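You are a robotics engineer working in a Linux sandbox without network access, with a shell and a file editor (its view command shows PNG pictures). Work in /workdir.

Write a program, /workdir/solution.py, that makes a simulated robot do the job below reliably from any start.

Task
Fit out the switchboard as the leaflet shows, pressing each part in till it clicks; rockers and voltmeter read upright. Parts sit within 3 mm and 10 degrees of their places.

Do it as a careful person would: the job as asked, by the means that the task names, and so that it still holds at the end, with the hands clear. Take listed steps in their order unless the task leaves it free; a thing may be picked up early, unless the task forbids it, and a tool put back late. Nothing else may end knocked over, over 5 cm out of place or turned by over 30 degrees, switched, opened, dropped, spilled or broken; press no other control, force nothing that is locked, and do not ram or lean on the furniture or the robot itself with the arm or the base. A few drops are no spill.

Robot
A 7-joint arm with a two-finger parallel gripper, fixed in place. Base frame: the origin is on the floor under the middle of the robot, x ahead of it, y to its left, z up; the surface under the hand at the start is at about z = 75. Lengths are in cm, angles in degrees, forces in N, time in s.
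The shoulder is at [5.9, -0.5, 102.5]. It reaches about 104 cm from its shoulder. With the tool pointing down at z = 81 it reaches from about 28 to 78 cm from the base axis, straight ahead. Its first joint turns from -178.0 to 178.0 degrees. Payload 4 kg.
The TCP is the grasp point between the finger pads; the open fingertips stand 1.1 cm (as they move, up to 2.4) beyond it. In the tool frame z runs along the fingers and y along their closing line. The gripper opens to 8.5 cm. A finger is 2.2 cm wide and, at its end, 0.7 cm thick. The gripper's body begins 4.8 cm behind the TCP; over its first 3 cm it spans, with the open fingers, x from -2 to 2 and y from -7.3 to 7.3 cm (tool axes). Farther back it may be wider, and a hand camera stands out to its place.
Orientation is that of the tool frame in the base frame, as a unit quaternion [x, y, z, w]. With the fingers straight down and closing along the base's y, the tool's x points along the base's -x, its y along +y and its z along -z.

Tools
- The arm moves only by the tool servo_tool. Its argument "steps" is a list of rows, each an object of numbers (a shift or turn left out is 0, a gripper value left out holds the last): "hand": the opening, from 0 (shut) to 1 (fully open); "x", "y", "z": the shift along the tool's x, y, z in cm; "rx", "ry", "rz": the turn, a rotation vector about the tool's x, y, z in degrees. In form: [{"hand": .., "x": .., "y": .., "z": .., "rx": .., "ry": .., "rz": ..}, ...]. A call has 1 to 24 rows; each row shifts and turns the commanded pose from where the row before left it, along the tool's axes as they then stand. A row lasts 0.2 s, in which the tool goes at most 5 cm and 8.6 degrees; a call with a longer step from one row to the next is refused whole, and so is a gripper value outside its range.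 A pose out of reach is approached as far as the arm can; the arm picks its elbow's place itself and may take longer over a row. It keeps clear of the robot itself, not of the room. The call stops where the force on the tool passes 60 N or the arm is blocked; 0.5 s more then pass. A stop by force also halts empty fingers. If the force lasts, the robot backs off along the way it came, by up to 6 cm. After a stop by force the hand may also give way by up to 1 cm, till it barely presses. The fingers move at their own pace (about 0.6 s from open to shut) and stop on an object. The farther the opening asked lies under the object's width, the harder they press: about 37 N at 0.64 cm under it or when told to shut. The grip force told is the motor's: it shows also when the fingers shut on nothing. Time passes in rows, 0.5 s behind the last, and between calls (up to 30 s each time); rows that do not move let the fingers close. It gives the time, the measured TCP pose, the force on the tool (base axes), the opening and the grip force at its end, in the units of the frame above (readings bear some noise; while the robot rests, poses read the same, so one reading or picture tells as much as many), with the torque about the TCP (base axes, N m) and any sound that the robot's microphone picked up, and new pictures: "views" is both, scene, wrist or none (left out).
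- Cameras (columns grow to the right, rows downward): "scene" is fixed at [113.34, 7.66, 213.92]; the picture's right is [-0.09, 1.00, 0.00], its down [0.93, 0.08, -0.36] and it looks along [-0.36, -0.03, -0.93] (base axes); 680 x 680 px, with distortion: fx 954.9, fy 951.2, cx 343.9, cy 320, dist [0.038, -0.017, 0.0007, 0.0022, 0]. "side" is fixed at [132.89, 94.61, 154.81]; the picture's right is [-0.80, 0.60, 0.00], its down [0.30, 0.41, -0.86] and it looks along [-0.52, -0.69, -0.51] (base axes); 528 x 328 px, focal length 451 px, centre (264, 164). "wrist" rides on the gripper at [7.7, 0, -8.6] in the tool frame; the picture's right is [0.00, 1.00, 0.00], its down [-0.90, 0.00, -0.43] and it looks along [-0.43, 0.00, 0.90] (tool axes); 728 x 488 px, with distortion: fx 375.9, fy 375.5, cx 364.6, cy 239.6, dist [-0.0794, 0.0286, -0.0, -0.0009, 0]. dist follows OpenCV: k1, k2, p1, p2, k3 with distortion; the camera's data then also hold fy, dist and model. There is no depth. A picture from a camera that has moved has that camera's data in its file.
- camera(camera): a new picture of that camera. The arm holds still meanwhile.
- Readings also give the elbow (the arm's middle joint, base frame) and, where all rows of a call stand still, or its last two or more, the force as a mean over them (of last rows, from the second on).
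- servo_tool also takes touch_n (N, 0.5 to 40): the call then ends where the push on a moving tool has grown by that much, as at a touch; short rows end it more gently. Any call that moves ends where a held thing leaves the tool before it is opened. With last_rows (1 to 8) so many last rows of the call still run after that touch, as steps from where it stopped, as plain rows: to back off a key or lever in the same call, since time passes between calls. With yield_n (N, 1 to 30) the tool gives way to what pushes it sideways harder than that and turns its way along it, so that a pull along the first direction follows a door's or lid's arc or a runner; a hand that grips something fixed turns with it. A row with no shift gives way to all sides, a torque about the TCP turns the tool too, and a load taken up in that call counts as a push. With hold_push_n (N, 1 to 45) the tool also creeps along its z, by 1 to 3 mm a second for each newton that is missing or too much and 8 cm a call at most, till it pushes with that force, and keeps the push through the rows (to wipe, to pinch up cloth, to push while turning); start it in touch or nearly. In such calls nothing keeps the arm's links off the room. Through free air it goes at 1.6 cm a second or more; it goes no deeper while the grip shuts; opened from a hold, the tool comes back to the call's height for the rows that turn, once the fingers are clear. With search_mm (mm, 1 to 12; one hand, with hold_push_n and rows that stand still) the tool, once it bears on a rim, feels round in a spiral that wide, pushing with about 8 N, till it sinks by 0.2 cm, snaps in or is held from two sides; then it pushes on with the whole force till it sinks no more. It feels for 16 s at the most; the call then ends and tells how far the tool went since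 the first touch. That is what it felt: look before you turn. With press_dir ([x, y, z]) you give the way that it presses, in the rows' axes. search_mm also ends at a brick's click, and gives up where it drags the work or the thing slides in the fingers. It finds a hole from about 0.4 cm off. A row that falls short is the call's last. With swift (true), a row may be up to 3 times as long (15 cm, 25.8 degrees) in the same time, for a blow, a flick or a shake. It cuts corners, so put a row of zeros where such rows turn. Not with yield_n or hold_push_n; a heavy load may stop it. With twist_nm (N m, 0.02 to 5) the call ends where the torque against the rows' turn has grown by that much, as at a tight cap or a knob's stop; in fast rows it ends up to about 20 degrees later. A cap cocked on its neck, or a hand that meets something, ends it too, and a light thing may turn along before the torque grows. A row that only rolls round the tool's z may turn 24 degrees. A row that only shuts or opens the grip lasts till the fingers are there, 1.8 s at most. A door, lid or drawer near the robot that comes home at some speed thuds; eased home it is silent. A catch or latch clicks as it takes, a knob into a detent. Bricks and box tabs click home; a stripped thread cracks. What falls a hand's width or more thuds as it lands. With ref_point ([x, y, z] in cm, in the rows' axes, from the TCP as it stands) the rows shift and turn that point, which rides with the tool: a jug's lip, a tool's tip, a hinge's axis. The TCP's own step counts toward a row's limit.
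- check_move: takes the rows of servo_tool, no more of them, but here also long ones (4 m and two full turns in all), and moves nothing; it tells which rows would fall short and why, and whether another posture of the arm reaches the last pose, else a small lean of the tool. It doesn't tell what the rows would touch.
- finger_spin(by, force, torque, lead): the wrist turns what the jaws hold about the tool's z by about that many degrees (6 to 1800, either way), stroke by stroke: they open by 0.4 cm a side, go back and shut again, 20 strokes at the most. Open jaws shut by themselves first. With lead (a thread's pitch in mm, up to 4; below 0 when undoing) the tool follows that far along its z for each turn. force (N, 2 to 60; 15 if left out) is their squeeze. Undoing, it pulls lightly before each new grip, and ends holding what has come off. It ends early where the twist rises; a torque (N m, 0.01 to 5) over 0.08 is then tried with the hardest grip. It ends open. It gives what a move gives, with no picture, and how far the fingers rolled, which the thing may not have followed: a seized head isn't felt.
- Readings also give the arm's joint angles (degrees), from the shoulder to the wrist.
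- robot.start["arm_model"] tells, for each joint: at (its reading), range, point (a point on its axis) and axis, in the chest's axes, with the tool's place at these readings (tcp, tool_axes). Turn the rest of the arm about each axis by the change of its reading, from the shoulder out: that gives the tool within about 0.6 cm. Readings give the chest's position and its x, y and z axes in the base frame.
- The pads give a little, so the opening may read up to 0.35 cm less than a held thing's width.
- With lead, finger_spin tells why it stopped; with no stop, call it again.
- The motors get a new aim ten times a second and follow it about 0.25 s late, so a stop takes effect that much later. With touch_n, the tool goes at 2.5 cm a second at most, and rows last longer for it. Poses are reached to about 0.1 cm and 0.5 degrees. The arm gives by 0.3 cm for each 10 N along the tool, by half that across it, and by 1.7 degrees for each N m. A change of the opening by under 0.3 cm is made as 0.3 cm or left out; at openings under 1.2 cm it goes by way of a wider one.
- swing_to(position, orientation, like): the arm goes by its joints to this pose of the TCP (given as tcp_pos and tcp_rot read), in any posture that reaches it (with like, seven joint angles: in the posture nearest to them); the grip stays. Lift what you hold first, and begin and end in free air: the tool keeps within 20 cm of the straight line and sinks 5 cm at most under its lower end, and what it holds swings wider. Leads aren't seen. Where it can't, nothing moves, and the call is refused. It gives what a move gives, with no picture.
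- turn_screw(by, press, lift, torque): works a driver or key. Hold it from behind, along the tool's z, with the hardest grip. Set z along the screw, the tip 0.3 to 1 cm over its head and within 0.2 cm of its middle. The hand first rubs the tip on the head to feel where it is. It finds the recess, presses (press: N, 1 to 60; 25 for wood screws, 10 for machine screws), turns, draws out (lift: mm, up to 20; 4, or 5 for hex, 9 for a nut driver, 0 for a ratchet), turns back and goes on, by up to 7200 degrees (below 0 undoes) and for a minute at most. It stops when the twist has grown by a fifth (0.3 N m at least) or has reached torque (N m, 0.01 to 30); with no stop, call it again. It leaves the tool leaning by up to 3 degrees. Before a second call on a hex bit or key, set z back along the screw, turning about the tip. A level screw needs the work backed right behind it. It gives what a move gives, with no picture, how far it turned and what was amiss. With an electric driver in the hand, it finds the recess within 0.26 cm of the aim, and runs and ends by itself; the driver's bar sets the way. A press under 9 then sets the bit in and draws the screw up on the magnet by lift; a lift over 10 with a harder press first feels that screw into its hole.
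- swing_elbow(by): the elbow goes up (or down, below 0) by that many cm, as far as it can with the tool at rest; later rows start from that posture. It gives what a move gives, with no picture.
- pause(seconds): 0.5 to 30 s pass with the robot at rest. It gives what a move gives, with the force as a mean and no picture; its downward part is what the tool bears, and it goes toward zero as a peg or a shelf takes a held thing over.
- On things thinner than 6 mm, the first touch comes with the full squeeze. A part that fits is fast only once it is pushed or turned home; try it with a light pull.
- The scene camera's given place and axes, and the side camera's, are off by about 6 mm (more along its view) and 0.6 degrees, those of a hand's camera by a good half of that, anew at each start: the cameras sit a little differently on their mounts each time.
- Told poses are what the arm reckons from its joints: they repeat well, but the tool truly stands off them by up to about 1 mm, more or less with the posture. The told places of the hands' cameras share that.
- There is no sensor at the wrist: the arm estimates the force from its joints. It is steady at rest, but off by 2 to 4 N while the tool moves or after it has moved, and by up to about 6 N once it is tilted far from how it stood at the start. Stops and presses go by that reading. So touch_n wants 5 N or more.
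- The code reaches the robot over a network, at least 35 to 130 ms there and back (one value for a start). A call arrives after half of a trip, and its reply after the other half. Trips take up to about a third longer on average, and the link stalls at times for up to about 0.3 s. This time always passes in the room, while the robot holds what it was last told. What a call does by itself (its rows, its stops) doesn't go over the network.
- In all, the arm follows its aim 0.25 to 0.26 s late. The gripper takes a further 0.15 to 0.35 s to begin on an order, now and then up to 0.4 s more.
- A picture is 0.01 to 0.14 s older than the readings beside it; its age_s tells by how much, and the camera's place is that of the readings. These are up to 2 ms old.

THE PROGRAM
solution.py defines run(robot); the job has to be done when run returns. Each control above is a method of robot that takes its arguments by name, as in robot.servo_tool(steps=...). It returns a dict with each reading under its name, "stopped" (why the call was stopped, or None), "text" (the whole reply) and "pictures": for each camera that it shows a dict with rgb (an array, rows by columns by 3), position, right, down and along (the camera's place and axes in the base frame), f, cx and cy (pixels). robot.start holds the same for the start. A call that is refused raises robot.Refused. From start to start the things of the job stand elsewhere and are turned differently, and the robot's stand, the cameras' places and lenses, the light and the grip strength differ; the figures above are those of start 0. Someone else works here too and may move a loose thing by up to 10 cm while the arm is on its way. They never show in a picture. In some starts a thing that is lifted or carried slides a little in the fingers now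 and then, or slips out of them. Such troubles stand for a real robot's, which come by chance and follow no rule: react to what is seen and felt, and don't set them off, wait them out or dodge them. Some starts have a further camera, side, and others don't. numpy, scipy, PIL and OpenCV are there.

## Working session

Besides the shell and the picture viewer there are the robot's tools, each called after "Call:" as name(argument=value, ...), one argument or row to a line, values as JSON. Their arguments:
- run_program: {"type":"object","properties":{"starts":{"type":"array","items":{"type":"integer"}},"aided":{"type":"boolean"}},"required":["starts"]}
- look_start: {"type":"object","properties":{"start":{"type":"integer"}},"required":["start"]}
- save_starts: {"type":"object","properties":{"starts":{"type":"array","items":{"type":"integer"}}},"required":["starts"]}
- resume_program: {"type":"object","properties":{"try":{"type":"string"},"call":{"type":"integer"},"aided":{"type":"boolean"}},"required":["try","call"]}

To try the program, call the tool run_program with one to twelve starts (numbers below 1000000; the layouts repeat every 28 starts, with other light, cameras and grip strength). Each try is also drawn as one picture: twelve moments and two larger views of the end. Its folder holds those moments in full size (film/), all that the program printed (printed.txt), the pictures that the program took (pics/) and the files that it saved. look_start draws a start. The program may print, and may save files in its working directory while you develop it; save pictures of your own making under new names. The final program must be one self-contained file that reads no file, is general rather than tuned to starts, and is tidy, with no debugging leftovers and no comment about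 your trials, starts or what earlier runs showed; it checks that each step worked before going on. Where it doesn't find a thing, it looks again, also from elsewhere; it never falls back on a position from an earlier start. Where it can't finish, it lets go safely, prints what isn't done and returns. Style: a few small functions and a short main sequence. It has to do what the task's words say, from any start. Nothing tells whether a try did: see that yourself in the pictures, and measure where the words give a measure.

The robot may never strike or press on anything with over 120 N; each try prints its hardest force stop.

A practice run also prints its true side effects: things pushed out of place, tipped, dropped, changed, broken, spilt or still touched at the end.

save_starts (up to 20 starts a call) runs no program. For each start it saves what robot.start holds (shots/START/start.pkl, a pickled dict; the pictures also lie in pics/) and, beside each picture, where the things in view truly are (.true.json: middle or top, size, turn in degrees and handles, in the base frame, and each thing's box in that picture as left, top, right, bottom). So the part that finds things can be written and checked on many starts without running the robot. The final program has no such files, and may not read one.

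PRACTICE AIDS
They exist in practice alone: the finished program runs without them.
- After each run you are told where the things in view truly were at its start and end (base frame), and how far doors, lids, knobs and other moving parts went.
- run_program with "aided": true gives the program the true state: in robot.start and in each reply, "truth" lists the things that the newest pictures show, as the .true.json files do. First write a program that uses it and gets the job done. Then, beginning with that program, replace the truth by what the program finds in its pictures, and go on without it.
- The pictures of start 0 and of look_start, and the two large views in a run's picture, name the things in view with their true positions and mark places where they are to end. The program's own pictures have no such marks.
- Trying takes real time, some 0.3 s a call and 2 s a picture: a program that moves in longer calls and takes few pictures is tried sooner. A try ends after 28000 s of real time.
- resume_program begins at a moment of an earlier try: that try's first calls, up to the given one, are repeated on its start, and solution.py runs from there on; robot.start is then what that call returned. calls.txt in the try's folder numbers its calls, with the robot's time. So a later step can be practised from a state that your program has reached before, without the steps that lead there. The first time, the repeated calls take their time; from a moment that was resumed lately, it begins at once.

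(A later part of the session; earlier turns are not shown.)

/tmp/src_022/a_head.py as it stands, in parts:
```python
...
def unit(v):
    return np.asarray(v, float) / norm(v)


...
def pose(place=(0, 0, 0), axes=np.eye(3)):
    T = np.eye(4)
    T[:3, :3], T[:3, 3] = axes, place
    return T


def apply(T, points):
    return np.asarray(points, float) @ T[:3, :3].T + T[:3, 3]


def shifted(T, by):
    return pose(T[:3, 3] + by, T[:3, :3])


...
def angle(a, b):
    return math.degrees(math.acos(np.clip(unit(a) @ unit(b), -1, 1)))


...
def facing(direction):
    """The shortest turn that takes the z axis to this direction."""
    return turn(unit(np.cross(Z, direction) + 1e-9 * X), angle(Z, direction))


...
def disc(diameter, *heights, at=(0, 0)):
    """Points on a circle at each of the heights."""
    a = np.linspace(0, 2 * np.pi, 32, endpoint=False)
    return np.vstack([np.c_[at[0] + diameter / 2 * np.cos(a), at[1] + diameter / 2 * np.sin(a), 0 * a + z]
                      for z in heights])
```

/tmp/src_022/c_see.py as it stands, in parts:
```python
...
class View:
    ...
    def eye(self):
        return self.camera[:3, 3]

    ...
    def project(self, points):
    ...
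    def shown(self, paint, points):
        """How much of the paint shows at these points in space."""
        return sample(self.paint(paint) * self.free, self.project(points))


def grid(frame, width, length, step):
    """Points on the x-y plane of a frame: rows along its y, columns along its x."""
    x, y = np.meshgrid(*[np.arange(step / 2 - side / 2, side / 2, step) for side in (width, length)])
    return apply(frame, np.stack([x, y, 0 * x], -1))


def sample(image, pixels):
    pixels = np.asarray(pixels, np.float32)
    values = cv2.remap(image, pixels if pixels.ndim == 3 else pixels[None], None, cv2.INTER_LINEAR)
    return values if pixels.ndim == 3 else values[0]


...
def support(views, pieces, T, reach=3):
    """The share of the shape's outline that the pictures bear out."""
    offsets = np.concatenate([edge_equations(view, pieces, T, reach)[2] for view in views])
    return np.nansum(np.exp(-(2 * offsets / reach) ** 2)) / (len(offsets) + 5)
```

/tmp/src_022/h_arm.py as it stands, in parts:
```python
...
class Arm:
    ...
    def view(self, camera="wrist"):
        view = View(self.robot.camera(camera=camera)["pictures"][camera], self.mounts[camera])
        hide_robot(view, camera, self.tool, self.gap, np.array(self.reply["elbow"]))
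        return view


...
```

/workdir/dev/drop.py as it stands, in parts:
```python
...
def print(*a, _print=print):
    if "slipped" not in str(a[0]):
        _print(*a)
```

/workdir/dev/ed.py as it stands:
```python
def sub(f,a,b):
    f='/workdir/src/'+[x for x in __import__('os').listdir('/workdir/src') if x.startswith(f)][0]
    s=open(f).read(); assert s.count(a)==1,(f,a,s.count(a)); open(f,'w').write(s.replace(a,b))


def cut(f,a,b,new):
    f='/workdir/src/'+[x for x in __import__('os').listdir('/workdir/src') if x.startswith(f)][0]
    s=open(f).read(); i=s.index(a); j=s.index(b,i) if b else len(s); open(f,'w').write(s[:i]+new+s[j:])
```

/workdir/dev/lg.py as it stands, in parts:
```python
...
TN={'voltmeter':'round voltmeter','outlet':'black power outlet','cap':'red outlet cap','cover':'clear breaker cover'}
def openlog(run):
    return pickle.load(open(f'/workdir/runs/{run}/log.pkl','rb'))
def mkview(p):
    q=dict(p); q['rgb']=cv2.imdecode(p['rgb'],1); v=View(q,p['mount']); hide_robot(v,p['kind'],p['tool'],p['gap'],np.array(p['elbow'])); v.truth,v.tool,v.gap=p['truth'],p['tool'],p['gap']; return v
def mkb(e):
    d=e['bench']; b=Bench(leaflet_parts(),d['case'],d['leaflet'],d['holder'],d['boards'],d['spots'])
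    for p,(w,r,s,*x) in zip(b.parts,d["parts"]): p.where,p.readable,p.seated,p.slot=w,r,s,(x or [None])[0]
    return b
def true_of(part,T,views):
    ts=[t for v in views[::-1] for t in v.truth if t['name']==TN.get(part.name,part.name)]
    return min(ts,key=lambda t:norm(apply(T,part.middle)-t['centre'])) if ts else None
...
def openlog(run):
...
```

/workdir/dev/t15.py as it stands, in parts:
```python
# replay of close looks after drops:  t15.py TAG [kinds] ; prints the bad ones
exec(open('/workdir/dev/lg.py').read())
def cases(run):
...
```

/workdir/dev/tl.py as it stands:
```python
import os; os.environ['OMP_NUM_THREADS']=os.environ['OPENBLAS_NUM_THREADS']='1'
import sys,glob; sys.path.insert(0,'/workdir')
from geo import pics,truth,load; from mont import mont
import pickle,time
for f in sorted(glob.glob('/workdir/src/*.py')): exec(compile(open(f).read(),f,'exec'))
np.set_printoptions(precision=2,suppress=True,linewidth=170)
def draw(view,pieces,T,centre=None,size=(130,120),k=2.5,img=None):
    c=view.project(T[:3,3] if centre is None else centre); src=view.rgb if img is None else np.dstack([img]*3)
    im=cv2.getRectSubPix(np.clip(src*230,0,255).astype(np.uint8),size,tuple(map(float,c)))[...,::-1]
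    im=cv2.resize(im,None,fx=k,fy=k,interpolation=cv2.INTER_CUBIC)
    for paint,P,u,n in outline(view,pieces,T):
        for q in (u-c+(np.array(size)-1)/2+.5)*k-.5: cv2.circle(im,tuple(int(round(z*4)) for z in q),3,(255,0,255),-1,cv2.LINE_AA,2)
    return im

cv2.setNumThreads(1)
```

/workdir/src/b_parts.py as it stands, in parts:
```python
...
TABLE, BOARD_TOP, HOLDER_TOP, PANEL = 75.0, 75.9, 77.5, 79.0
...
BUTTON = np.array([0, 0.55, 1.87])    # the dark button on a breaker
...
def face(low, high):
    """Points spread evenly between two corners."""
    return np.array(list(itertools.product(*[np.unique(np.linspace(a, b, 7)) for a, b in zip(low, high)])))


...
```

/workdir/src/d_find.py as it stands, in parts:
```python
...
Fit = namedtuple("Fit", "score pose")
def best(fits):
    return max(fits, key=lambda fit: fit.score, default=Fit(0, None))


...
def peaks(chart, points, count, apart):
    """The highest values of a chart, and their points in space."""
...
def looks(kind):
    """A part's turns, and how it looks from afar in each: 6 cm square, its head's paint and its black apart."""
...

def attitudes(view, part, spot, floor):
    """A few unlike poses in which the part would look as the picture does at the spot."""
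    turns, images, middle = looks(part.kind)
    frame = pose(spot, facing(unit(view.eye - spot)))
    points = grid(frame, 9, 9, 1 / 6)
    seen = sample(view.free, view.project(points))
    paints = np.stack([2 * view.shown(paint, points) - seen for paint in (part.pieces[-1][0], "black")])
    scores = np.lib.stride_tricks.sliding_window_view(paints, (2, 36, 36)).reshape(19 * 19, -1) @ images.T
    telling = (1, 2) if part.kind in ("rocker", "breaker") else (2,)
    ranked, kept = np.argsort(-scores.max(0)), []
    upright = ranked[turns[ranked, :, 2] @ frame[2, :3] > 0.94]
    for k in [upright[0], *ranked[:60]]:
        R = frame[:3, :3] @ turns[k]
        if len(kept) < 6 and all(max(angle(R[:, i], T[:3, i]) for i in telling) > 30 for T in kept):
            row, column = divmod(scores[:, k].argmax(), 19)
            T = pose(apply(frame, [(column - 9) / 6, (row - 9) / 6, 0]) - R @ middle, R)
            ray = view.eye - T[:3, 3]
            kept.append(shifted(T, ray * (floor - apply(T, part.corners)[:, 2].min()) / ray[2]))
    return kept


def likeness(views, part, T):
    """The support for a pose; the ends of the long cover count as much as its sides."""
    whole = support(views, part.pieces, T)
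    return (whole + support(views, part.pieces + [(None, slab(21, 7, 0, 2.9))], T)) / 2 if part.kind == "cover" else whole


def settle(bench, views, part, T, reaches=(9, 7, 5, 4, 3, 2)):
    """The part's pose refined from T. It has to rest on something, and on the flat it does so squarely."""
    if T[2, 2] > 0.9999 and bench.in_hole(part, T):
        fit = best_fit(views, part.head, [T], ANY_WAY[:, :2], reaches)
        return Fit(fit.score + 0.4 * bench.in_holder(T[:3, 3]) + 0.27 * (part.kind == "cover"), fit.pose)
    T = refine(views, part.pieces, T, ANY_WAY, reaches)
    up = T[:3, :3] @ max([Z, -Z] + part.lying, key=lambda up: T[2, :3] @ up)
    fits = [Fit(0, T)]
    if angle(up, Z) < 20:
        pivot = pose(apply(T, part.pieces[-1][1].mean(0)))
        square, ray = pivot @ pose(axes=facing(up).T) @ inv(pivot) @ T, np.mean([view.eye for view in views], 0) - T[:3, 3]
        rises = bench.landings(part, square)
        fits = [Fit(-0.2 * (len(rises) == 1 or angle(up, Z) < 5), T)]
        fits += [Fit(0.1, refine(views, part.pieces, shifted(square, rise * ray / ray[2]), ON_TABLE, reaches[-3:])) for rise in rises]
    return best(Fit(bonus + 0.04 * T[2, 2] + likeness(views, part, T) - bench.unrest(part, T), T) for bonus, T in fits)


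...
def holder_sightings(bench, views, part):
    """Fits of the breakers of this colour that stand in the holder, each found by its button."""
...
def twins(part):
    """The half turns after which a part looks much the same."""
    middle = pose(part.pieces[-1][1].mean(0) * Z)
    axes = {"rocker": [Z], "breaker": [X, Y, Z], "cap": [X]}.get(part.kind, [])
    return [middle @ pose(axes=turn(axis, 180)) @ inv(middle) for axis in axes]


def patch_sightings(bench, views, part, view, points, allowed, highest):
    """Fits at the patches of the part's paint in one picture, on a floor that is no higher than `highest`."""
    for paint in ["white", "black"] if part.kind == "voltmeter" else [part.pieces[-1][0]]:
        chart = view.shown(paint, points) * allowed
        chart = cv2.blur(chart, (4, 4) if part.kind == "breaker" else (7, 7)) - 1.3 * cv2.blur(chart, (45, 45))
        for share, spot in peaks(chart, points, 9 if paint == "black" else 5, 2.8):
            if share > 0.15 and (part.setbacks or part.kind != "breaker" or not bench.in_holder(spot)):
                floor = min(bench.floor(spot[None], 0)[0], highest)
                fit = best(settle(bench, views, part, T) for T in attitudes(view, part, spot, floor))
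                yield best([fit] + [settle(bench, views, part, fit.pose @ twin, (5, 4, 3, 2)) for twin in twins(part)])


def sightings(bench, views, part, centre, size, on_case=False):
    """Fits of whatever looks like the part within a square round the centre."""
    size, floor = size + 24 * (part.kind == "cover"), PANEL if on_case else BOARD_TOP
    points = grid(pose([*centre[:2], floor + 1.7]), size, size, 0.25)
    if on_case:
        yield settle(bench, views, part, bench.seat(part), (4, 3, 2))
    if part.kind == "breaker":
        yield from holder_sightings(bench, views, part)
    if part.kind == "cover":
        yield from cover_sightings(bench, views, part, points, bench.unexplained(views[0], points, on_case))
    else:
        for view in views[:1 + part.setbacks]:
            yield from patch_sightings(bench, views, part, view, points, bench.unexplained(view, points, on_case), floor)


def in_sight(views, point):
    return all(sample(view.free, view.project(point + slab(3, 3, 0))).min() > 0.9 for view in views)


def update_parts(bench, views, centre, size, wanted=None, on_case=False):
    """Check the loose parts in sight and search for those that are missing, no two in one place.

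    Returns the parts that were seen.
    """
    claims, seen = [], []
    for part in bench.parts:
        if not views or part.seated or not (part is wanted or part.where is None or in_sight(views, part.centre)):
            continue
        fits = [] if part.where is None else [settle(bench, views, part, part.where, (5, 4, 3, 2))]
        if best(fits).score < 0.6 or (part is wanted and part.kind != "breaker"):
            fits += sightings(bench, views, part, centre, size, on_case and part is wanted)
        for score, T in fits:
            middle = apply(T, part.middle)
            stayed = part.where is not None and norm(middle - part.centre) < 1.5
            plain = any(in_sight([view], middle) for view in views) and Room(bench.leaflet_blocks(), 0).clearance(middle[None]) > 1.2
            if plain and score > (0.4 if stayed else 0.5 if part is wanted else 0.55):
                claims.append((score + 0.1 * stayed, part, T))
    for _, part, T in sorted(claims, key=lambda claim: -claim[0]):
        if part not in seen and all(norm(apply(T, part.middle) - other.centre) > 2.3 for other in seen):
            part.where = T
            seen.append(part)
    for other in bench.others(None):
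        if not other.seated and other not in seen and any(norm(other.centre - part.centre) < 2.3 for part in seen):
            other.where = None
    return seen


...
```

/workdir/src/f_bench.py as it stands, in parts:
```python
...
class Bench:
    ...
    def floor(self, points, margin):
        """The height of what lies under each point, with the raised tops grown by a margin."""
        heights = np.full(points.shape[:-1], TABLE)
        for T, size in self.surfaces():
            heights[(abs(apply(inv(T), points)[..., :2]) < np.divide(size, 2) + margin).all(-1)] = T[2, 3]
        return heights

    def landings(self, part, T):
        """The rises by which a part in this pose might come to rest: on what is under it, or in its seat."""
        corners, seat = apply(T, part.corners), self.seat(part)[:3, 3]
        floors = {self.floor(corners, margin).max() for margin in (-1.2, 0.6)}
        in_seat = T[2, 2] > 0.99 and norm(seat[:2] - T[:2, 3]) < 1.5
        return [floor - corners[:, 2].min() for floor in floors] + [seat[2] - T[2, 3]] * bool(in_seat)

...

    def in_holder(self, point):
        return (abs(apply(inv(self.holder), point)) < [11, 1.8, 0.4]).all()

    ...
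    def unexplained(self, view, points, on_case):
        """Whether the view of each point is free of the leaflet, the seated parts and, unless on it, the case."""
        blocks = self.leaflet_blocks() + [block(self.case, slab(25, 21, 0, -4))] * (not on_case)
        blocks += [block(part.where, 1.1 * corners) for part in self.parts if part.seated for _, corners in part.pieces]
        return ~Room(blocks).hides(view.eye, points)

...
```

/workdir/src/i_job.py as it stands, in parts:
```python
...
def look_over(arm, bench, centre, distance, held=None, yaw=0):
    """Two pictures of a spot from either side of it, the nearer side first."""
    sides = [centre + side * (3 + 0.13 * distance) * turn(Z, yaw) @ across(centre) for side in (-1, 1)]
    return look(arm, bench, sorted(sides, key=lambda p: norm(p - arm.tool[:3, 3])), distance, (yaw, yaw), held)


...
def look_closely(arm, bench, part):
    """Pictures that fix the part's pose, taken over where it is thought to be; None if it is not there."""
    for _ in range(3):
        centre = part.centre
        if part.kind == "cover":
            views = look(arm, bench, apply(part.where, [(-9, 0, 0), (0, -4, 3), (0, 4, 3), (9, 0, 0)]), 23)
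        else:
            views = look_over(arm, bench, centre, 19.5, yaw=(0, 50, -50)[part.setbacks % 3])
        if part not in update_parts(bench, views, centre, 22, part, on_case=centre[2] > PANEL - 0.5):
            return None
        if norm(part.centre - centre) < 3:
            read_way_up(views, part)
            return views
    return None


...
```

View /workdir/v/a.png

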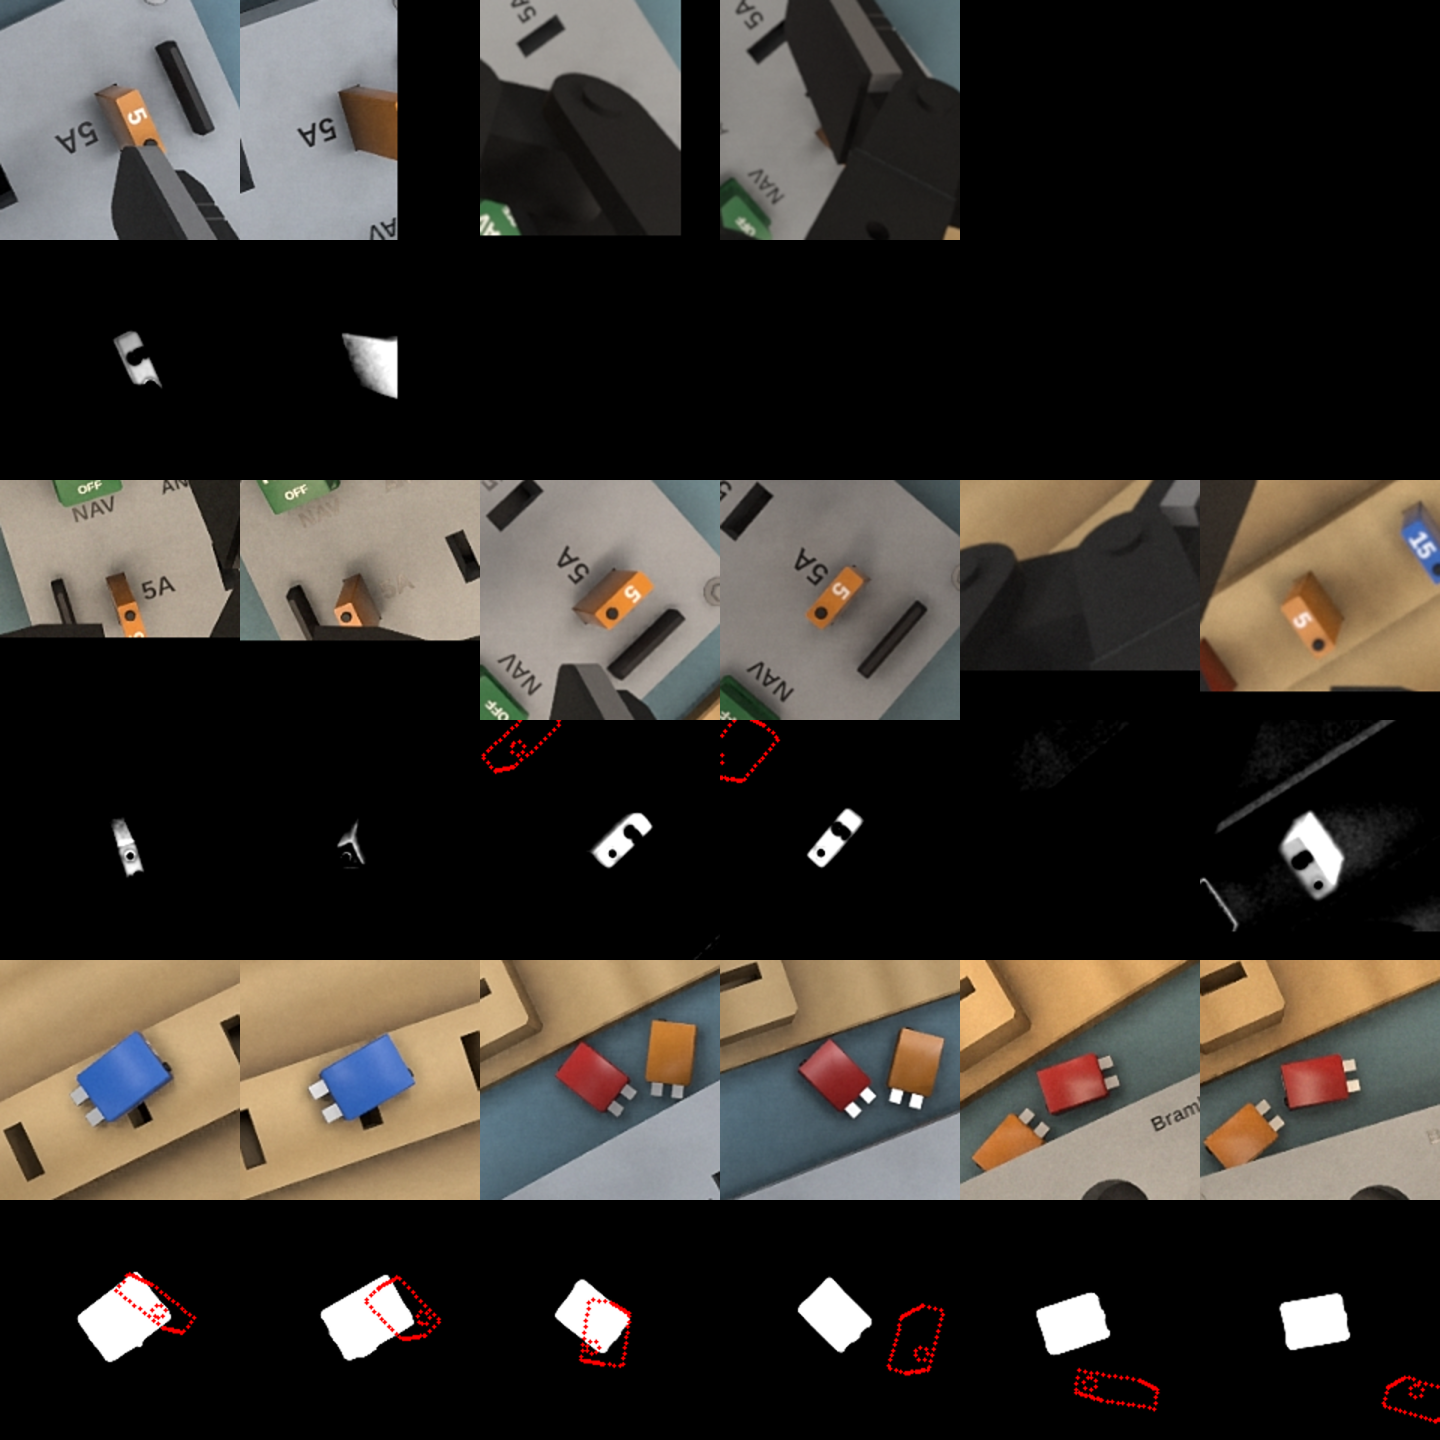

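```bash
cd /workdir; cat > dev/t16.py <<'E'
"""t16.py OUT RUN:logidx ... : replay update_parts, list candidate fits, draw the result"""
exec(open('/workdir/dev/lg.py').read())
rows=[]; cache={}
for a in sys.argv[2:]:
    run,k=a.split(':'); run=run if '_' in run else '022_start'+run
    if run not in cache: cache={run:openlog(run)}
    L,P=cache[run]; e=L[int(k)]; b=mkb(e); part=b.parts[e['part']]; part.setbacks=1
    views=[mkview(P[i]) for i in e['views']]
    seated=[p.centre for p in b.parts if p.seated]
    ts=[t for v in views for t in v.truth if t['name']==TN.get(part.name,part.name) and all(norm(np.array(t['centre'])-c)>0.7 for c in seated)]
    ts.sort(key=lambda t:(t['tilt']<3,norm(np.array(t['centre'])-e['centre'])))
    t=ts[0] if ts else None
    print(a,part.name,t and (t['centre'],t['tilt']),'on_case',e['on_case'])
    fits=[] if part.where is None else [settle(b,views,part,part.where,(5,4,3,2))]
    n0=len(fits)
    fits+=list(sightings(b,views,part,e['centre'],e['size'],e['on_case']))
    for i,(s,T) in sorted(enumerate(fits),key=lambda x:-x[1].score)[:4]:
        if T is not None: print('   %s %.2f sup %.2f tilt %.0f'%('old' if i<n0 else 'new',s,support(views,part.pieces,T),angle(T[:3,2],Z)),apply(T,part.middle)-(t['centre'] if t else 0),T[2,:3])
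    seen=update_parts(b,views,e['centre'],e['size'],part,e['on_case'])
    T=part.where if part in seen else pose([0,0,-100])
    ims=[draw(v,part.pieces,T,centre=np.array(t['centre']) if t else e['centre'],size=(130,130),k=2) for v in views[:2]]
    cv2.putText(ims[0],a,(4,16),0,0.55,(255,255,255),2)
    rows.append(np.hstack((ims*2)[:2]))
while len(rows)%3: rows.append(0*rows[0])
cv2.imwrite(sys.argv[1],np.vstack([np.hstack(rows[i:i+3]) for i in range(0,len(rows),3)]))
E
python3 dev/t16.py v/a.png 56:134 56:155 59:12 59:114 60:123 64:137 64:156 64:193 73:144 73:148 73:166 79:141
```

```text
56:134 orange breaker ([55.9, 15.5, 75.3], 90) on_case True
   new 0.56 sup 0.42 tilt 0 [ 15.   -12.29   5.36] [ 0. -0.  1.]
   new 0.53 sup 0.39 tilt 0 [ 14.98 -12.42   5.36] [0. 0. 1.]
   new 0.41 sup 0.27 tilt 0 [ 0.22 -0.3   1.36] [0. 0. 1.]
   new 0.40 sup 0.41 tilt 33 [-0.02 -0.13  1.05] [ 0.44 -0.33  0.83]
56:155 red breaker ([59.8, 16.4, 75.3], 90) on_case True
   new 0.51 sup 0.49 tilt 45 [  7.54 -12.96   4.31] [ 0.7  -0.07  0.71]
   new 0.51 sup 0.41 tilt 90 [  7.52 -13.53   4.05] [ 1.  0. -0.]
   new 0.51 sup 0.48 tilt 45 [  7.54 -12.96   4.31] [ 0.7  -0.08  0.71]
   new 0.41 sup 0.38 tilt 48 [-0.42  0.06  0.8 ] [-0.71 -0.24  0.67]
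59:12 outlet ([19.6, -48.9, 76.5], 0) on_case False
   new 0.67 sup 0.63 tilt 16 [0.05 0.01 0.22] [0.17 0.22 0.96]
   new 0.66 sup 0.64 tilt 32 [-0.05  0.36  0.24] [0.05 0.52 0.85]
   old 0.62 sup 0.48 tilt 0 [-0.03 -0.09 -0.02] [ 0. -0.  1.]
59:114 orange breaker ([61.2, -37.4, 75.7], 103) on_case False
   new 0.70 sup 0.24 tilt 0 [ 1.4  11.47  1.86] [0. 0. 1.]
   new 0.68 sup 0.69 tilt 104 [ 0.07 -0.04 -0.  ] [ 0.97  0.03 -0.24]
   new 0.43 sup 0.60 tilt 12 [ 0.93 11.92  1.96] [-0.01  0.22  0.98]
   new 0.40 sup 0.36 tilt 22 [-0.03  0.55  1.34] [-0.09 -0.36  0.93]
60:123 orange breaker ([81.8, 2.6, 75.3], 90) on_case True
   new 0.51 sup 0.41 tilt 90 [-19.95   3.69   4.05] [-1.  0.  0.]
   old 0.01 sup 0.01 tilt 0 [-14.43  -9.36   3.91] [ 0. -0.  1.]
   new 0.01 sup 0.01 tilt 0 [-14.4   -9.36   3.91] [0. 0. 1.]
64:137 orange breaker ([63.0, 16.3, 75.3], 90) on_case False
   new 0.52 sup 0.50 tilt 43 [-0.05  0.03  1.01] [-0.68 -0.03  0.73]
   new 0.47 sup 0.06 tilt 0 [-6.49  9.64  2.26] [0. 0. 1.]
   new 0.42 sup 0.28 tilt 0 [-0.03 -0.01  1.36] [0. 0. 1.]
   new 0.31 sup 0.38 tilt 31 [-6.06 10.38  2.2 ] [-0.51  0.02  0.86]
64:156 red breaker ([59.7, 17.0, 75.3], 90) on_case True
   new 0.48 sup 0.45 tilt 40 [-0.02  0.07  0.84] [ 0.64 -0.04  0.77]
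   new 0.45 sup 0.42 tilt 33 [-0.18 -0.01  0.94] [0.54 0.06 0.84]
   new 0.42 sup 0.32 tilt 90 [ -1.35 -12.84   4.05] [-1. -0.  0.]
   new 0.40 sup 0.42 tilt 76 [ -1.37 -12.76   4.19] [-0.87 -0.42  0.25]
64:193 blue breaker ([57.5, 26.8, 77.8], 90) on_case False
   new 0.86 sup 0.76 tilt 90 [0.   0.07 0.05] [1. 0. 0.]
   new 0.86 sup 0.76 tilt 90 [0.   0.06 0.05] [-1.  0.  0.]
   old 0.62 sup 0.24 tilt 0 [ 0.19 -1.25 -0.24] [-0.  0.  1.]
   new 0.50 sup 0.06 tilt 0 [-0.75  0.63 -0.24] [0. 0. 1.]
73:144 orange breaker ([62.2, -33.6, 78.1], 19) on_case True
   new 0.55 sup 0.71 tilt 17 [0.04 0.03 0.08] [0.09 0.27 0.96]
   new 0.46 sup 0.42 tilt 31 [ -9.12 -11.64   2.46] [0.19 0.48 0.86]
   new 0.45 sup 0.35 tilt 90 [ -8.82 -11.24   1.25] [-1. -0.  0.]
   new 0.42 sup 0.28 tilt 0 [ -9.13 -10.35   2.56] [-0.  0.  1.]
73:148 orange breaker ([62.2, -33.6, 78.1], 19) on_case True
   new 0.77 sup 0.34 tilt 0 [ 0.32 -0.05 -0.54] [0. 0. 1.]
   new 0.54 sup 0.70 tilt 17 [-0.13 -0.25  0.84] [0.08 0.27 0.96]
   new 0.47 sup 0.44 tilt 34 [ -8.1  -10.63   2.41] [-0.23  0.5   0.83]
   new 0.40 sup 0.26 tilt 0 [ -8.46 -10.54   2.56] [-0. -0.  1.]
73:166 orange breaker ([57.3, -47.7, 79.3], 90) on_case True
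   new 0.56 sup 0.53 tilt 43 [-0.05  0.01  0.82] [-0.67  0.14  0.73]
   new 0.49 sup 0.35 tilt 0 [-4.16  3.71  1.36] [-0. -0.  1.]
   new 0.47 sup 0.06 tilt 0 [ 8.   17.6  -1.74] [0. 0. 1.]
   new 0.45 sup 0.35 tilt 90 [-0.62  0.4   0.05] [1. 0. 0.]
79:141 blue breaker ([60.5, -36.3, 77.8], 90) on_case False
   new 0.82 sup 0.72 tilt 90 [ 0.02 -0.12  0.05] [-1. -0. -0.]
   new 0.82 sup 0.72 tilt 90 [ 0.02 -0.12  0.05] [-1. -0. -0.]
   old 0.14 sup 0.00 tilt 0 [ 0.08 -7.89 -1.14] [-0. -0.  1.]
```

```bash
cd /workdir; cp -r src /tmp/src_a; cat > /tmp/e.py <<'E'
exec(open('/workdir/dev/ed.py').read())
cut('d_','def attitudes(','def likeness(','''def attitudes(view, part, spot, floor):
    """A few unlike poses in which the part would look as the picture does at the spot; one stands and one lies."""
    turns, images, middle = looks(part.kind)
    frame = pose(spot, facing(unit(view.eye - spot)))
    points = grid(frame, 9, 9, 1 / 6)
    seen = sample(view.free, view.project(points))
    paints = np.stack([2 * view.shown(paint, points) - seen for paint in (part.pieces[-1][0], "black")])
    scores = np.lib.stride_tricks.sliding_window_view(paints, (2, 36, 36)).reshape(19 * 19, -1) @ images.T
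    telling = (1, 2) if part.kind in ("rocker", "breaker") else (2,)
    ranked, kept = np.argsort(-scores.max(0)), []
    resting = [ranked[(frame[2, :3] @ turns[ranked] @ np.transpose(ups)).max(1) > 0.94][0] for ups in ([Z], part.lying)]
    for k in [*resting, *ranked[:60]]:
        R = frame[:3, :3] @ turns[k]
        if len(kept) < 6 and all(max(angle(R[:, i], T[:3, i]) for i in telling) > 30 for T in kept):
            row, column = divmod(scores[:, k].argmax(), 19)
            T = pose(apply(frame, [(column - 9) / 6, (row - 9) / 6, 0]) - R @ middle, R)
            ray = view.eye - T[:3, 3]
            kept.append(shifted(T, ray * (floor - apply(T, part.corners)[:, 2].min()) / ray[2]))
    return kept


''')
cut('d_','def patch_sightings(','def sightings(','''def patch_sightings(bench, views, part, view, points, allowed):
    """Fits at the patches of the part's paint in one picture."""
    for paint in ["white", "black"] if part.kind == "voltmeter" else [part.pieces[-1][0]]:
        chart = view.shown(paint, points) * allowed
        chart = cv2.blur(chart, (4, 4) if part.kind == "breaker" else (7, 7)) - 1.3 * cv2.blur(chart, (45, 45))
        for share, spot in peaks(chart, points, 9 if paint == "black" else 5, 2.8):
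            if share > 0.15 and (part.setbacks or part.kind != "breaker" or not bench.in_holder(spot)):
                spot = bench.landfall(view.eye, spot, 0.7 if part.kind == "breaker" else 1.7)
                fit = best(settle(bench, views, part, T) for T in attitudes(view, part, spot, bench.floor(spot[None], 0)[0]))
                yield best([fit] + [settle(bench, views, part, fit.pose @ twin, (5, 4, 3, 2)) for twin in twins(part)])


''')
sub('d_','bench.unexplained(view, points, on_case), floor)','bench.unexplained(view, points, on_case))')
sub('f_','''    def landings(self''','''    def landfall(self, eye, point, height):
        """Where the line of sight to a point first comes down to this height over what lies under it."""
        line = eye + np.outer((np.arange(PANEL + height, TABLE, -0.1) - eye[2]) / (point[2] - eye[2]), point - eye)
        return line[(line[:, 2] - self.floor(line, -0.5) < height + 0.05).argmax()]

    def landings(self''')
E
python3 /tmp/e.py; python3 dev/t16.py v/a.png 56:134 56:155 59:12 59:114 60:123 64:137 64:156 64:193 73:144 73:148 73:166 79:141
```

```text
56:134 orange breaker ([55.9, 15.5, 75.3], 90) on_case True
   new 0.52 sup 0.38 tilt 0 [ 14.95 -12.66   5.36] [0. 0. 1.]
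   new 0.51 sup 0.41 tilt 90 [ 0.06 -0.04  0.7 ] [0. 1. 0.]
   new 0.51 sup 0.41 tilt 90 [ 0.06 -0.04  0.7 ] [0. 1. 0.]
   new 0.46 sup 0.32 tilt 0 [ 14.76 -14.19   5.36] [-0. -0.  1.]
56:155 red breaker ([59.8, 16.4, 75.3], 90) on_case True
   new 0.80 sup 0.70 tilt 90 [-0.02 -0.03  0.05] [-1.  0. -0.]
   new 0.80 sup 0.70 tilt 90 [-0.02 -0.03  0.05] [-1.  0. -0.]
   new 0.51 sup 0.49 tilt 45 [  7.54 -12.96   4.31] [ 0.7  -0.07  0.71]
   new 0.44 sup 0.41 tilt 26 [  7.31 -12.81   4.68] [-0.42 -0.1   0.9 ]
59:12 outlet ([19.6, -48.9, 76.5], 0) on_case False
   new 0.65 sup 0.65 tilt 32 [-0.04  0.37  0.22] [0.05 0.52 0.85]
   old 0.62 sup 0.48 tilt 0 [-0.03 -0.09 -0.02] [ 0. -0.  1.]
   new 0.62 sup 0.58 tilt 19 [0.22 0.02 0.15] [0.28 0.17 0.95]
59:114 orange breaker ([61.2, -37.4, 75.7], 103) on_case False
   new 0.70 sup 0.24 tilt 0 [ 1.4  11.47  1.86] [0. 0. 1.]
   new 0.62 sup 0.65 tilt 104 [ 0.07 -0.09 -0.03] [ 0.94 -0.22 -0.25]
   new 0.61 sup 0.68 tilt 105 [ 0.08 -0.06 -0.04] [ 0.94 -0.22 -0.26]
   new 0.49 sup 0.35 tilt 0 [ 1.15 11.83  3.46] [-0. -0.  1.]
60:123 orange breaker ([81.8, 2.6, 75.3], 90) on_case True
   new 0.51 sup 0.41 tilt 90 [-19.95   3.68   4.05] [ 1. -0.  0.]
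   old 0.01 sup 0.01 tilt 0 [-14.43  -9.36   3.91] [ 0. -0.  1.]
   new 0.01 sup 0.01 tilt 0 [-14.4   -9.36   3.91] [0. 0. 1.]
64:137 orange breaker ([63.0, 16.3, 75.3], 90) on_case False
   new 0.68 sup 0.58 tilt 90 [-0.02  0.06  0.05] [ 1. -0. -0.]
   new 0.47 sup 0.06 tilt 0 [-6.49  9.64  2.26] [0. 0. 1.]
   new 0.45 sup 0.31 tilt 0 [-0.25  0.15  1.36] [-0. -0.  1.]
   new 0.35 sup 0.32 tilt 42 [-5.7   9.78  3.39] [0.51 0.43 0.75]
64:156 red breaker ([59.7, 17.0, 75.3], 90) on_case True
   new 0.85 sup 0.75 tilt 90 [-0.09  0.06  0.05] [ 1.  0. -0.]
   new 0.85 sup 0.75 tilt 90 [-0.09  0.06  0.05] [-1. -0. -0.]
   new 0.44 sup 0.43 tilt 77 [ -1.36 -12.75   4.23] [0.89 0.39 0.22]
   new 0.41 sup 0.31 tilt 90 [ -1.35 -13.44   4.05] [-1.  0. -0.]
64:193 blue breaker ([57.5, 26.8, 77.8], 90) on_case False
   new 0.87 sup 0.77 tilt 90 [0.   0.07 0.05] [1. 0. 0.]
   new 0.86 sup 0.76 tilt 90 [0.   0.07 0.05] [1. 0. 0.]
   old 0.62 sup 0.24 tilt 0 [ 0.19 -1.25 -0.24] [-0.  0.  1.]
   new 0.50 sup 0.06 tilt 0 [-0.75  0.63 -0.24] [0. 0. 1.]
73:144 orange breaker ([62.2, -33.6, 78.1], 19) on_case True
   new 0.55 sup 0.71 tilt 17 [0.03 0.03 0.1 ] [0.09 0.28 0.96]
   new 0.46 sup 0.36 tilt 90 [ -8.82 -11.24   1.25] [-1. -0.  0.]
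   new 0.44 sup 0.40 tilt 31 [ -9.11 -11.66   2.4 ] [-0.19 -0.48  0.86]
   new 0.43 sup 0.29 tilt 0 [ -9.13 -10.35   2.56] [-0.  0.  1.]
73:148 orange breaker ([62.2, -33.6, 78.1], 19) on_case True
   new 0.77 sup 0.34 tilt 0 [ 0.32 -0.05 -0.54] [0. 0. 1.]
   new 0.55 sup 0.71 tilt 17 [-0.13 -0.24  0.83] [0.08 0.27 0.96]
   new 0.47 sup 0.43 tilt 34 [ -8.1  -10.63   2.41] [-0.23  0.5   0.83]
   new 0.40 sup 0.26 tilt 0 [ -7.21 -12.78   2.56] [0. 0. 1.]
73:166 orange breaker ([57.3, -47.7, 79.3], 90) on_case True
   new 0.64 sup 0.54 tilt 90 [-0.11 -0.05  0.05] [-1. -0.  0.]
   new 0.64 sup 0.54 tilt 90 [-0.11 -0.05  0.05] [-1. -0.  0.]
   new 0.49 sup 0.35 tilt 0 [-4.17  3.7   1.36] [-0. -0.  1.]
   new 0.47 sup 0.06 tilt 0 [ 8.   17.6  -1.74] [0. 0. 1.]
79:141 blue breaker ([60.5, -36.3, 77.8], 90) on_case False
   new 0.82 sup 0.72 tilt 90 [ 0.02 -0.12  0.05] [-1. -0. -0.]
   new 0.82 sup 0.72 tilt 90 [ 0.02 -0.12  0.05] [-1. -0. -0.]
   old 0.14 sup 0.00 tilt 0 [ 0.08 -7.89 -1.14] [-0. -0.  1.]
```

```bash
cd /workdir; cat > /tmp/s1.py <<'E'
exec(open('/workdir/dev/lg.py').read())
def one(run):
    L,P=openlog(run); out=[]
    for k,e in enumerate(L):
        if e['tag']!='update' or e['part'] is None or e['size']!=22: continue
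        b=mkb(e); part=b.parts[e['part']]
        if part.kind!='breaker': continue
        views=[mkview(P[i]) for i in e['views']]
        for fit in holder_sightings(b,views,part):
            T=fit.pose; t=true_of(part,T,views)
            real=t is not None and norm(apply(T,part.middle)-t['centre'])<0.3
            vs=[v for v in views if in_sight([v],T[:3,3])]
            top=apply(T,face((-0.2,-0.9,1.85),(0.2,0.2,1.85)))
            rim=apply(T,np.vstack([face((x,-0.9,1.85),(x,0.9,1.85)) for x in (-0.25,0.25)]))
            out.append((run,k,part.pieces[-1][0],real,fit.score-0.4,np.mean([v.shown(part.pieces[-1][0],top).mean() for v in vs]),np.mean([v.shown(part.pieces[-1][0],rim).mean() for v in vs]),len(vs),
                 np.mean([np.median(v.shown('dark',top)) for v in vs])-np.mean([np.median(v.shown('dark',apply(T,BUTTON+disc(0.2,0)))) for v in vs])))
    return out
import multiprocessing as mp
runs=[r for r in sorted(os.listdir('runs')) if r.startswith(('014','015','018','022'))]
with mp.Pool(2) as p: R=sum(p.map(one,runs),[])
pickle.dump(R,open('/tmp/s1.pkl','wb'))
for c in ('orange','red','blue'):
    for real in (True,False):
        x=np.array([r[4:] for r in R if r[2]==c and r[3]==real])
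        if len(x): print(c,real,len(x)); print(np.percentile(x,[0,2,10,50,90,98,100],axis=0).T)
E
time python3 /tmp/s1.py
```

```text
orange True 106
[[ 0.63  0.64  0.7   0.77  0.81  0.83  0.83]
 [ 0.3   0.32  0.39  0.48  0.67  0.7   0.71]
 [ 0.38  0.4   0.48  0.59  0.84  0.85  0.86]
 [ 1.    1.    1.    2.    2.    2.    2.  ]
 [-3.32 -3.16 -3.03 -2.84 -2.37 -2.15 -2.07]]
orange False 36
[[ 0.07  0.07  0.22  0.28  0.38  0.44  0.53]
 [ 0.    0.03  0.09  0.16  0.35  0.45  0.61]
 [ 0.    0.02  0.09  0.31  0.48  0.57  0.63]
 [ 1.    1.    1.    1.    2.    2.    2.  ]
 [-2.42 -2.16 -1.69 -0.43 -0.03  0.06  0.14]]
red True 74
[[ 0.55  0.57  0.6   0.68  0.75  0.8   0.83]
 [ 0.59  0.62  0.64  0.72  0.78  0.8   0.82]
 [ 0.71  0.88  0.92  0.96  0.98  0.99  0.99]
 [ 1.    1.    2.    2.    2.    2.    2.  ]
 [-2.75 -2.72 -2.61 -2.46 -2.16 -2.03 -1.85]]
blue True 32
[[ 0.38  0.38  0.4   0.44  0.5   0.51  0.51]
 [ 0.56  0.58  0.6   0.63  0.67  0.68  0.69]
 [ 0.74  0.75  0.78  0.83  0.87  0.9   0.9 ]
 [ 2.    2.    2.    2.    2.    2.    2.  ]
 [-2.74 -2.73 -2.67 -2.55 -2.27 -2.18 -2.16]]
blue False 7
[[ 0.04  0.05  0.08  0.1   0.11  0.12  0.12]
 [ 0.    0.11  0.55  0.96  1.    1.    1.  ]
 [ 0.    0.07  0.33  0.68  0.76  0.77  0.77]
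 [ 1.    1.12  1.6   2.    2.    2.    2.  ]
 [-3.07 -3.06 -2.99 -2.62 -1.3  -0.21  0.06]]
real	0m26.154s
user	0m43.011s
sys	0m3.304s
```

```bash
cd /workdir; sed -e "s/if e\['tag'\]!='update' or e\['part'\] is None or e\['size'\]!=22: continue/if e['tag']!='update' or e['part'] is not None: continue/" -e "s/b=mkb(e); part=b.parts\[e\['part'\]\]/b=mkb(e)/" -e "s/if part.kind!='breaker': continue/pass/" -e "s/for fit in holder_sightings(b,views,part):/for part,fit in [(p,f) for p in (b.parts[8],b.parts[10],b.parts[12]) for f in holder_sightings(b,views,p)]:/" /tmp/s1.py > /tmp/s2.py; time python3 /tmp/s2.py; python3 - <<'E'
exec(open('/workdir/dev/lg.py').read())
ims=[]
for run in ('018_start29','018_start44','022_start56'):
    L,P=openlog(run)
    for e in L:
        if e['tag']=='update' and e['part']==12 and e['size']==22:
            b=mkb(e); part=b.parts[12]; views=[mkview(P[i]) for i in e['views']]
            f=best(holder_sightings(b,views,part))
            if f.pose is not None:
                ims.append(np.vstack([np.hstack([draw(v,part.head,f.pose,size=(90,90),k=3),draw(v,part.head,f.pose,size=(90,90),k=3,img=v.paint('blue'))]) for v in views])); print(f.score)
            break
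cv2.imwrite('v/a.png',np.hstack(ims))
E
```

```text
orange True 70
[[ 0.65  0.73  0.76  0.79  0.82  0.84  0.85]
 [ 0.19  0.34  0.44  0.5   0.56  0.58  0.61]
 [ 0.31  0.43  0.52  0.57  0.64  0.67  0.74]
 [ 2.    2.    2.    2.    2.    2.    2.  ]
 [-2.25 -2.18 -2.07 -1.87 -1.37 -1.21 -1.04]]
red True 70
[[ 0.71  0.72  0.75  0.8   0.84  0.85  0.86]
 [ 0.6   0.63  0.69  0.83  0.9   0.93  0.94]
 [ 0.76  0.85  0.88  0.94  0.97  0.98  0.99]
 [ 1.    1.    2.    2.    2.    2.    2.  ]
 [-2.03 -2.   -1.88 -1.68 -1.44 -1.22 -1.01]]
blue True 35
[[ 0.43  0.45  0.48  0.54  0.58  0.59  0.6 ]
 [ 0.47  0.49  0.53  0.59  0.67  0.69  0.69]
 [ 0.54  0.55  0.61  0.67  0.74  0.77  0.81]
 [ 2.    2.    2.    2.    2.    2.    2.  ]
 [-2.11 -2.09 -1.96 -1.82 -1.53 -1.27 -1.27]]
0.8100896968972011
0.8271679236415476
0.8621766423261761
real	0m8.673s
user	0m13.210s
sys	0m1.380s
```

View /workdir/v/a.png

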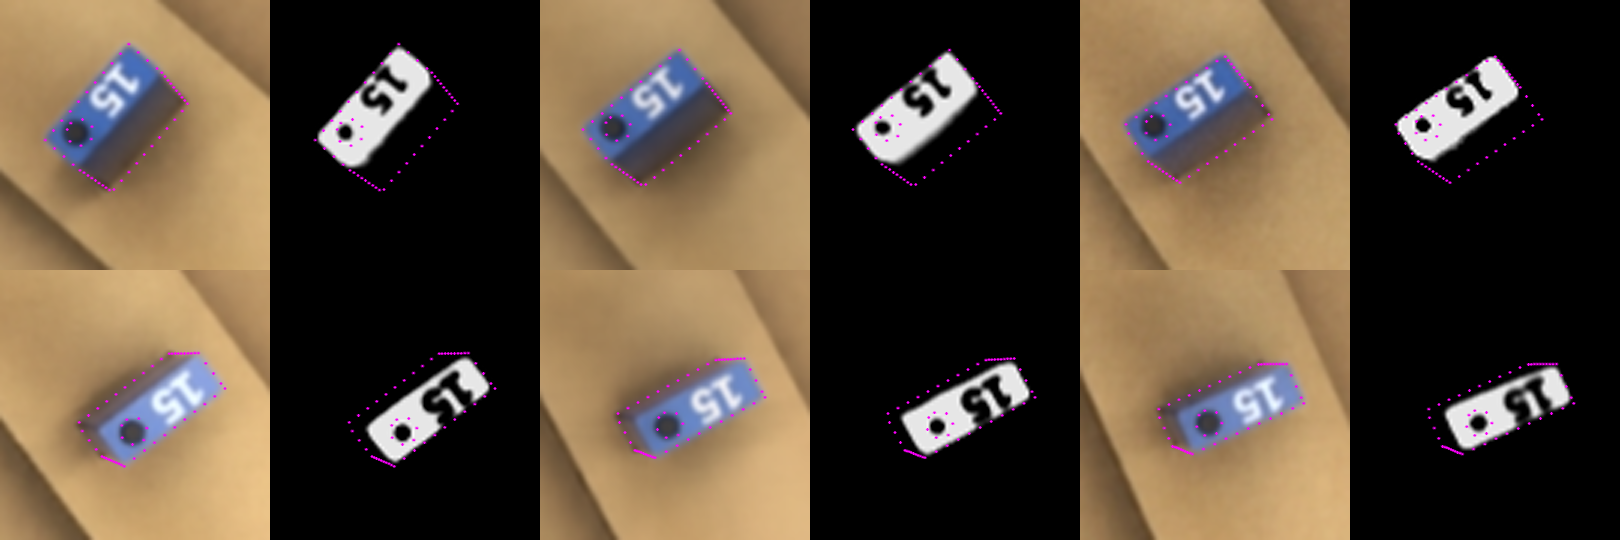

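```bash
cd /workdir; cat > /tmp/e.py <<'E'
exec(open('/workdir/dev/ed.py').read())
sub('d_','''        return Fit(fit.score + 0.4 * bench.in_holder(T[:3, 3]) + 0.27 * (part.kind == "cover"), fit.pose)
''','''        return Fit(fit.score + 0.27 * (part.name in ("blue breaker", "cover")), fit.pose)    # their sides hardly show
''')
sub('d_','''        fits = [Fit(-0.2 * (len(rises) == 1 or angle(up, Z) < 5), T)]
''','''        fits = [Fit(-0.2 * (np.ptp(rises) == 0 and rises[0] < 0.4 or angle(up, Z) < 5), T)]
''')
sub('d_','''        if best(fits).score < 0.6 or (part is wanted and part.kind != "breaker"):
''','''        if best(fits).score < 0.6 or (part is wanted and (part.setbacks or part.kind != "breaker")):
''')
sub('d_','''            middle = apply(T, part.middle)
''','''            middle = apply(T, part.middle)
            score -= 0.15 * (part.kind != "cover" and any(norm((other.centre - middle)[:2]) < 2.2 for other in bench.parts if other.seated))
''')
sub('i_','''            views = look_over(arm, bench, centre, 19.5, yaw=''','''            views = look_over(arm, bench, centre + 5 * bench.off_wall(centre), 19.5, yaw=''')
sub('f_','''    def in_holder(self''','''    def off_wall(self, point):
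        """The direction away from the case, if the point lies in the shadow of its wall."""
        local = apply(inv(self.case), point) * [1, 1, 0]
        away = local - np.clip(local, [-12, -10, 0], [12, 10, 0])
        return self.case[:3, :3] @ unit(away) if 0 < norm(away) < 4.5 and point[2] < PANEL - 1 else np.zeros(3)

    def in_holder(self''')
E
python3 /tmp/e.py; time python3 dev/t15.py 022
```

```text
start56 134 orange breaker (90, [-8.7, 12.0, -3.7]) WRONG 0.70 0 0.41
start56 191 cover (101, [-13.3, 19.6, -0.3]) miss
start56 194 cover (101, [-13.3, 19.6, -0.3]) WRONG 1.40 101 0.38
start56 198 cover (102, [-13.0, 19.5, -0.2]) WRONG 1.52 102 0.34
start56 202 cover (104, [-12.6, 19.3, -0.2]) WRONG 1.51 104 0.37
start59 12 outlet (0, [-22.8, 22.6, -2.5]) WRONG 0.43 32 0.65
start59 115 orange breaker (0, [32.5, 8.8, -1.5]) miss
start60 6 voltmeter (76, [-25.9, -3.7, -1.4]) miss
start60 26 cap (180, [-0.1, 3.3, 0.9]) WRONG 0.65 174 0.94
start60 27 cap (180, [-0.1, 3.3, 0.9]) WRONG 0.66 171 0.86
start60 29 cap (180, [-0.1, 3.3, 0.9]) WRONG 0.69 173 0.92
start60 31 cap (180, [-0.1, 3.3, 0.9]) WRONG 0.73 175 0.90
start60 175 cover (90, [25.7, 9.9, -1.2]) WRONG 0.66 50 0.68
start60 176 cover (90, [25.7, 9.9, -1.2]) miss
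start63 131 cover (180, [35.0, 18.1, -1.7]) WRONG 0.11 180 0.63
start63 132 cover (180, [35.0, 18.1, -1.7]) WRONG 0.06 180 0.78
start63 142 cover (166, [-15.7, -3.5, 1.0]) WRONG 0.24 152 0.72
start63 143 cover (166, [-15.7, -3.5, 1.0]) WRONG 0.22 152 0.72
start73 148 orange breaker (19, [22.7, 3.2, -0.9]) WRONG 0.60 1 0.68
start73 205 cover (90, [25.0, 8.4, -1.2]) WRONG 1.15 90 0.27
start73 209 cover (90, [25.0, 8.1, -1.2]) WRONG 1.12 90 0.31
start73 213 cover (90, [25.0, 7.8, -1.2]) WRONG 1.12 90 0.33
start73 217 cover (90, [24.9, 7.6, -1.2]) WRONG 1.04 90 0.34
start82 170 cover (90, [12.4, -27.5, -1.2]) WRONG 0.74 58 0.61
187 missed 4 wrong 20 cpu 1.5124932272620324
real	2m48.117s
user	4m58.661s
sys	0m1.637s
```

```bash
cd /workdir; python3 dev/t16.py v/a.png 60:6 60:26 60:29 59:115 59:12 73:148
```

```text
60:6 voltmeter ([64.9, -28.3, 77.6], 76) on_case False
   new 0.50 sup 0.39 tilt 76 [0.18 0.13 0.05] [-0.97 -0.    0.24]
   new 0.50 sup 0.39 tilt 76 [0.18 0.13 0.05] [-0.97 -0.    0.24]
   new 0.50 sup 0.39 tilt 76 [0.18 0.14 0.05] [-0.97 -0.    0.24]
   new 0.49 sup 0.38 tilt 76 [0.18 0.13 0.04] [-0.94 -0.25  0.24]
60:26 cap ([57.8, -2.5, 79.9], 180) on_case True
   new 0.98 sup 0.94 tilt 6 [ 0.07  0.17 -0.62] [-0.05  0.09  1.  ]
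   new 0.97 sup 0.93 tilt 5 [ 0.07  0.17 -0.63] [-0.04  0.08  1.  ]
   old 0.00 sup 0.00 tilt 0 [-3.51  5.04  0.38] [-0. -0.  1.]
   new 0.00 sup 0.00 tilt 0 [-3.46  5.11  0.38] [0. 0. 1.]
60:29 cap ([57.8, -2.5, 79.9], 180) on_case True
   new 0.96 sup 0.92 tilt 7 [ 0.1   0.1  -0.67] [-0.1  -0.08  0.99]
   new 0.88 sup 0.84 tilt 17 [ 0.24  0.13 -0.59] [0.29 0.04 0.96]
   old 0.88 sup 0.82 tilt 180 [0.16 0.14 0.04] [ 0.  0. -1.]
   new 0.43 sup 0.33 tilt 90 [ -9.72 -13.17  -3.26] [ 0.71 -0.71 -0.  ]
59:115 orange breaker ([61.2, -37.4, 75.7], 103) on_case False
   new 0.78 sup 0.60 tilt 0 [ 7.23 18.13  1.86] [0. 0. 1.]
   new 0.78 sup 0.79 tilt 101 [ 0.08 -0.14 -0.14] [ 0.98  0.06 -0.19]
   new 0.78 sup 0.79 tilt 100 [ 0.08 -0.15 -0.16] [ 0.98  0.06 -0.18]
   new 0.46 sup 0.40 tilt 180 [ 7.19 18.09  3.46] [-0. -0. -1.]
59:12 outlet ([19.6, -48.9, 76.5], 0) on_case False
   new 0.65 sup 0.65 tilt 32 [-0.04  0.37  0.22] [0.05 0.52 0.85]
   old 0.62 sup 0.48 tilt 0 [-0.03 -0.09 -0.02] [ 0. -0.  1.]
   new 0.62 sup 0.58 tilt 19 [0.22 0.02 0.15] [0.28 0.17 0.95]
73:148 orange breaker ([62.2, -33.6, 78.1], 19) on_case True
   new 0.72 sup 0.68 tilt 18 [-0.08 -0.16  0.57] [-0.1  -0.29  0.95]
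   new 0.54 sup 0.50 tilt 13 [ -8.09 -10.58   2.04] [0.19 0.12 0.97]
   new 0.40 sup 0.26 tilt 0 [ -7.21 -12.78   2.56] [0. 0. 1.]
   new 0.37 sup 0.23 tilt 0 [ -9.46 -10.67   2.56] [ 0. -0.  1.]
```

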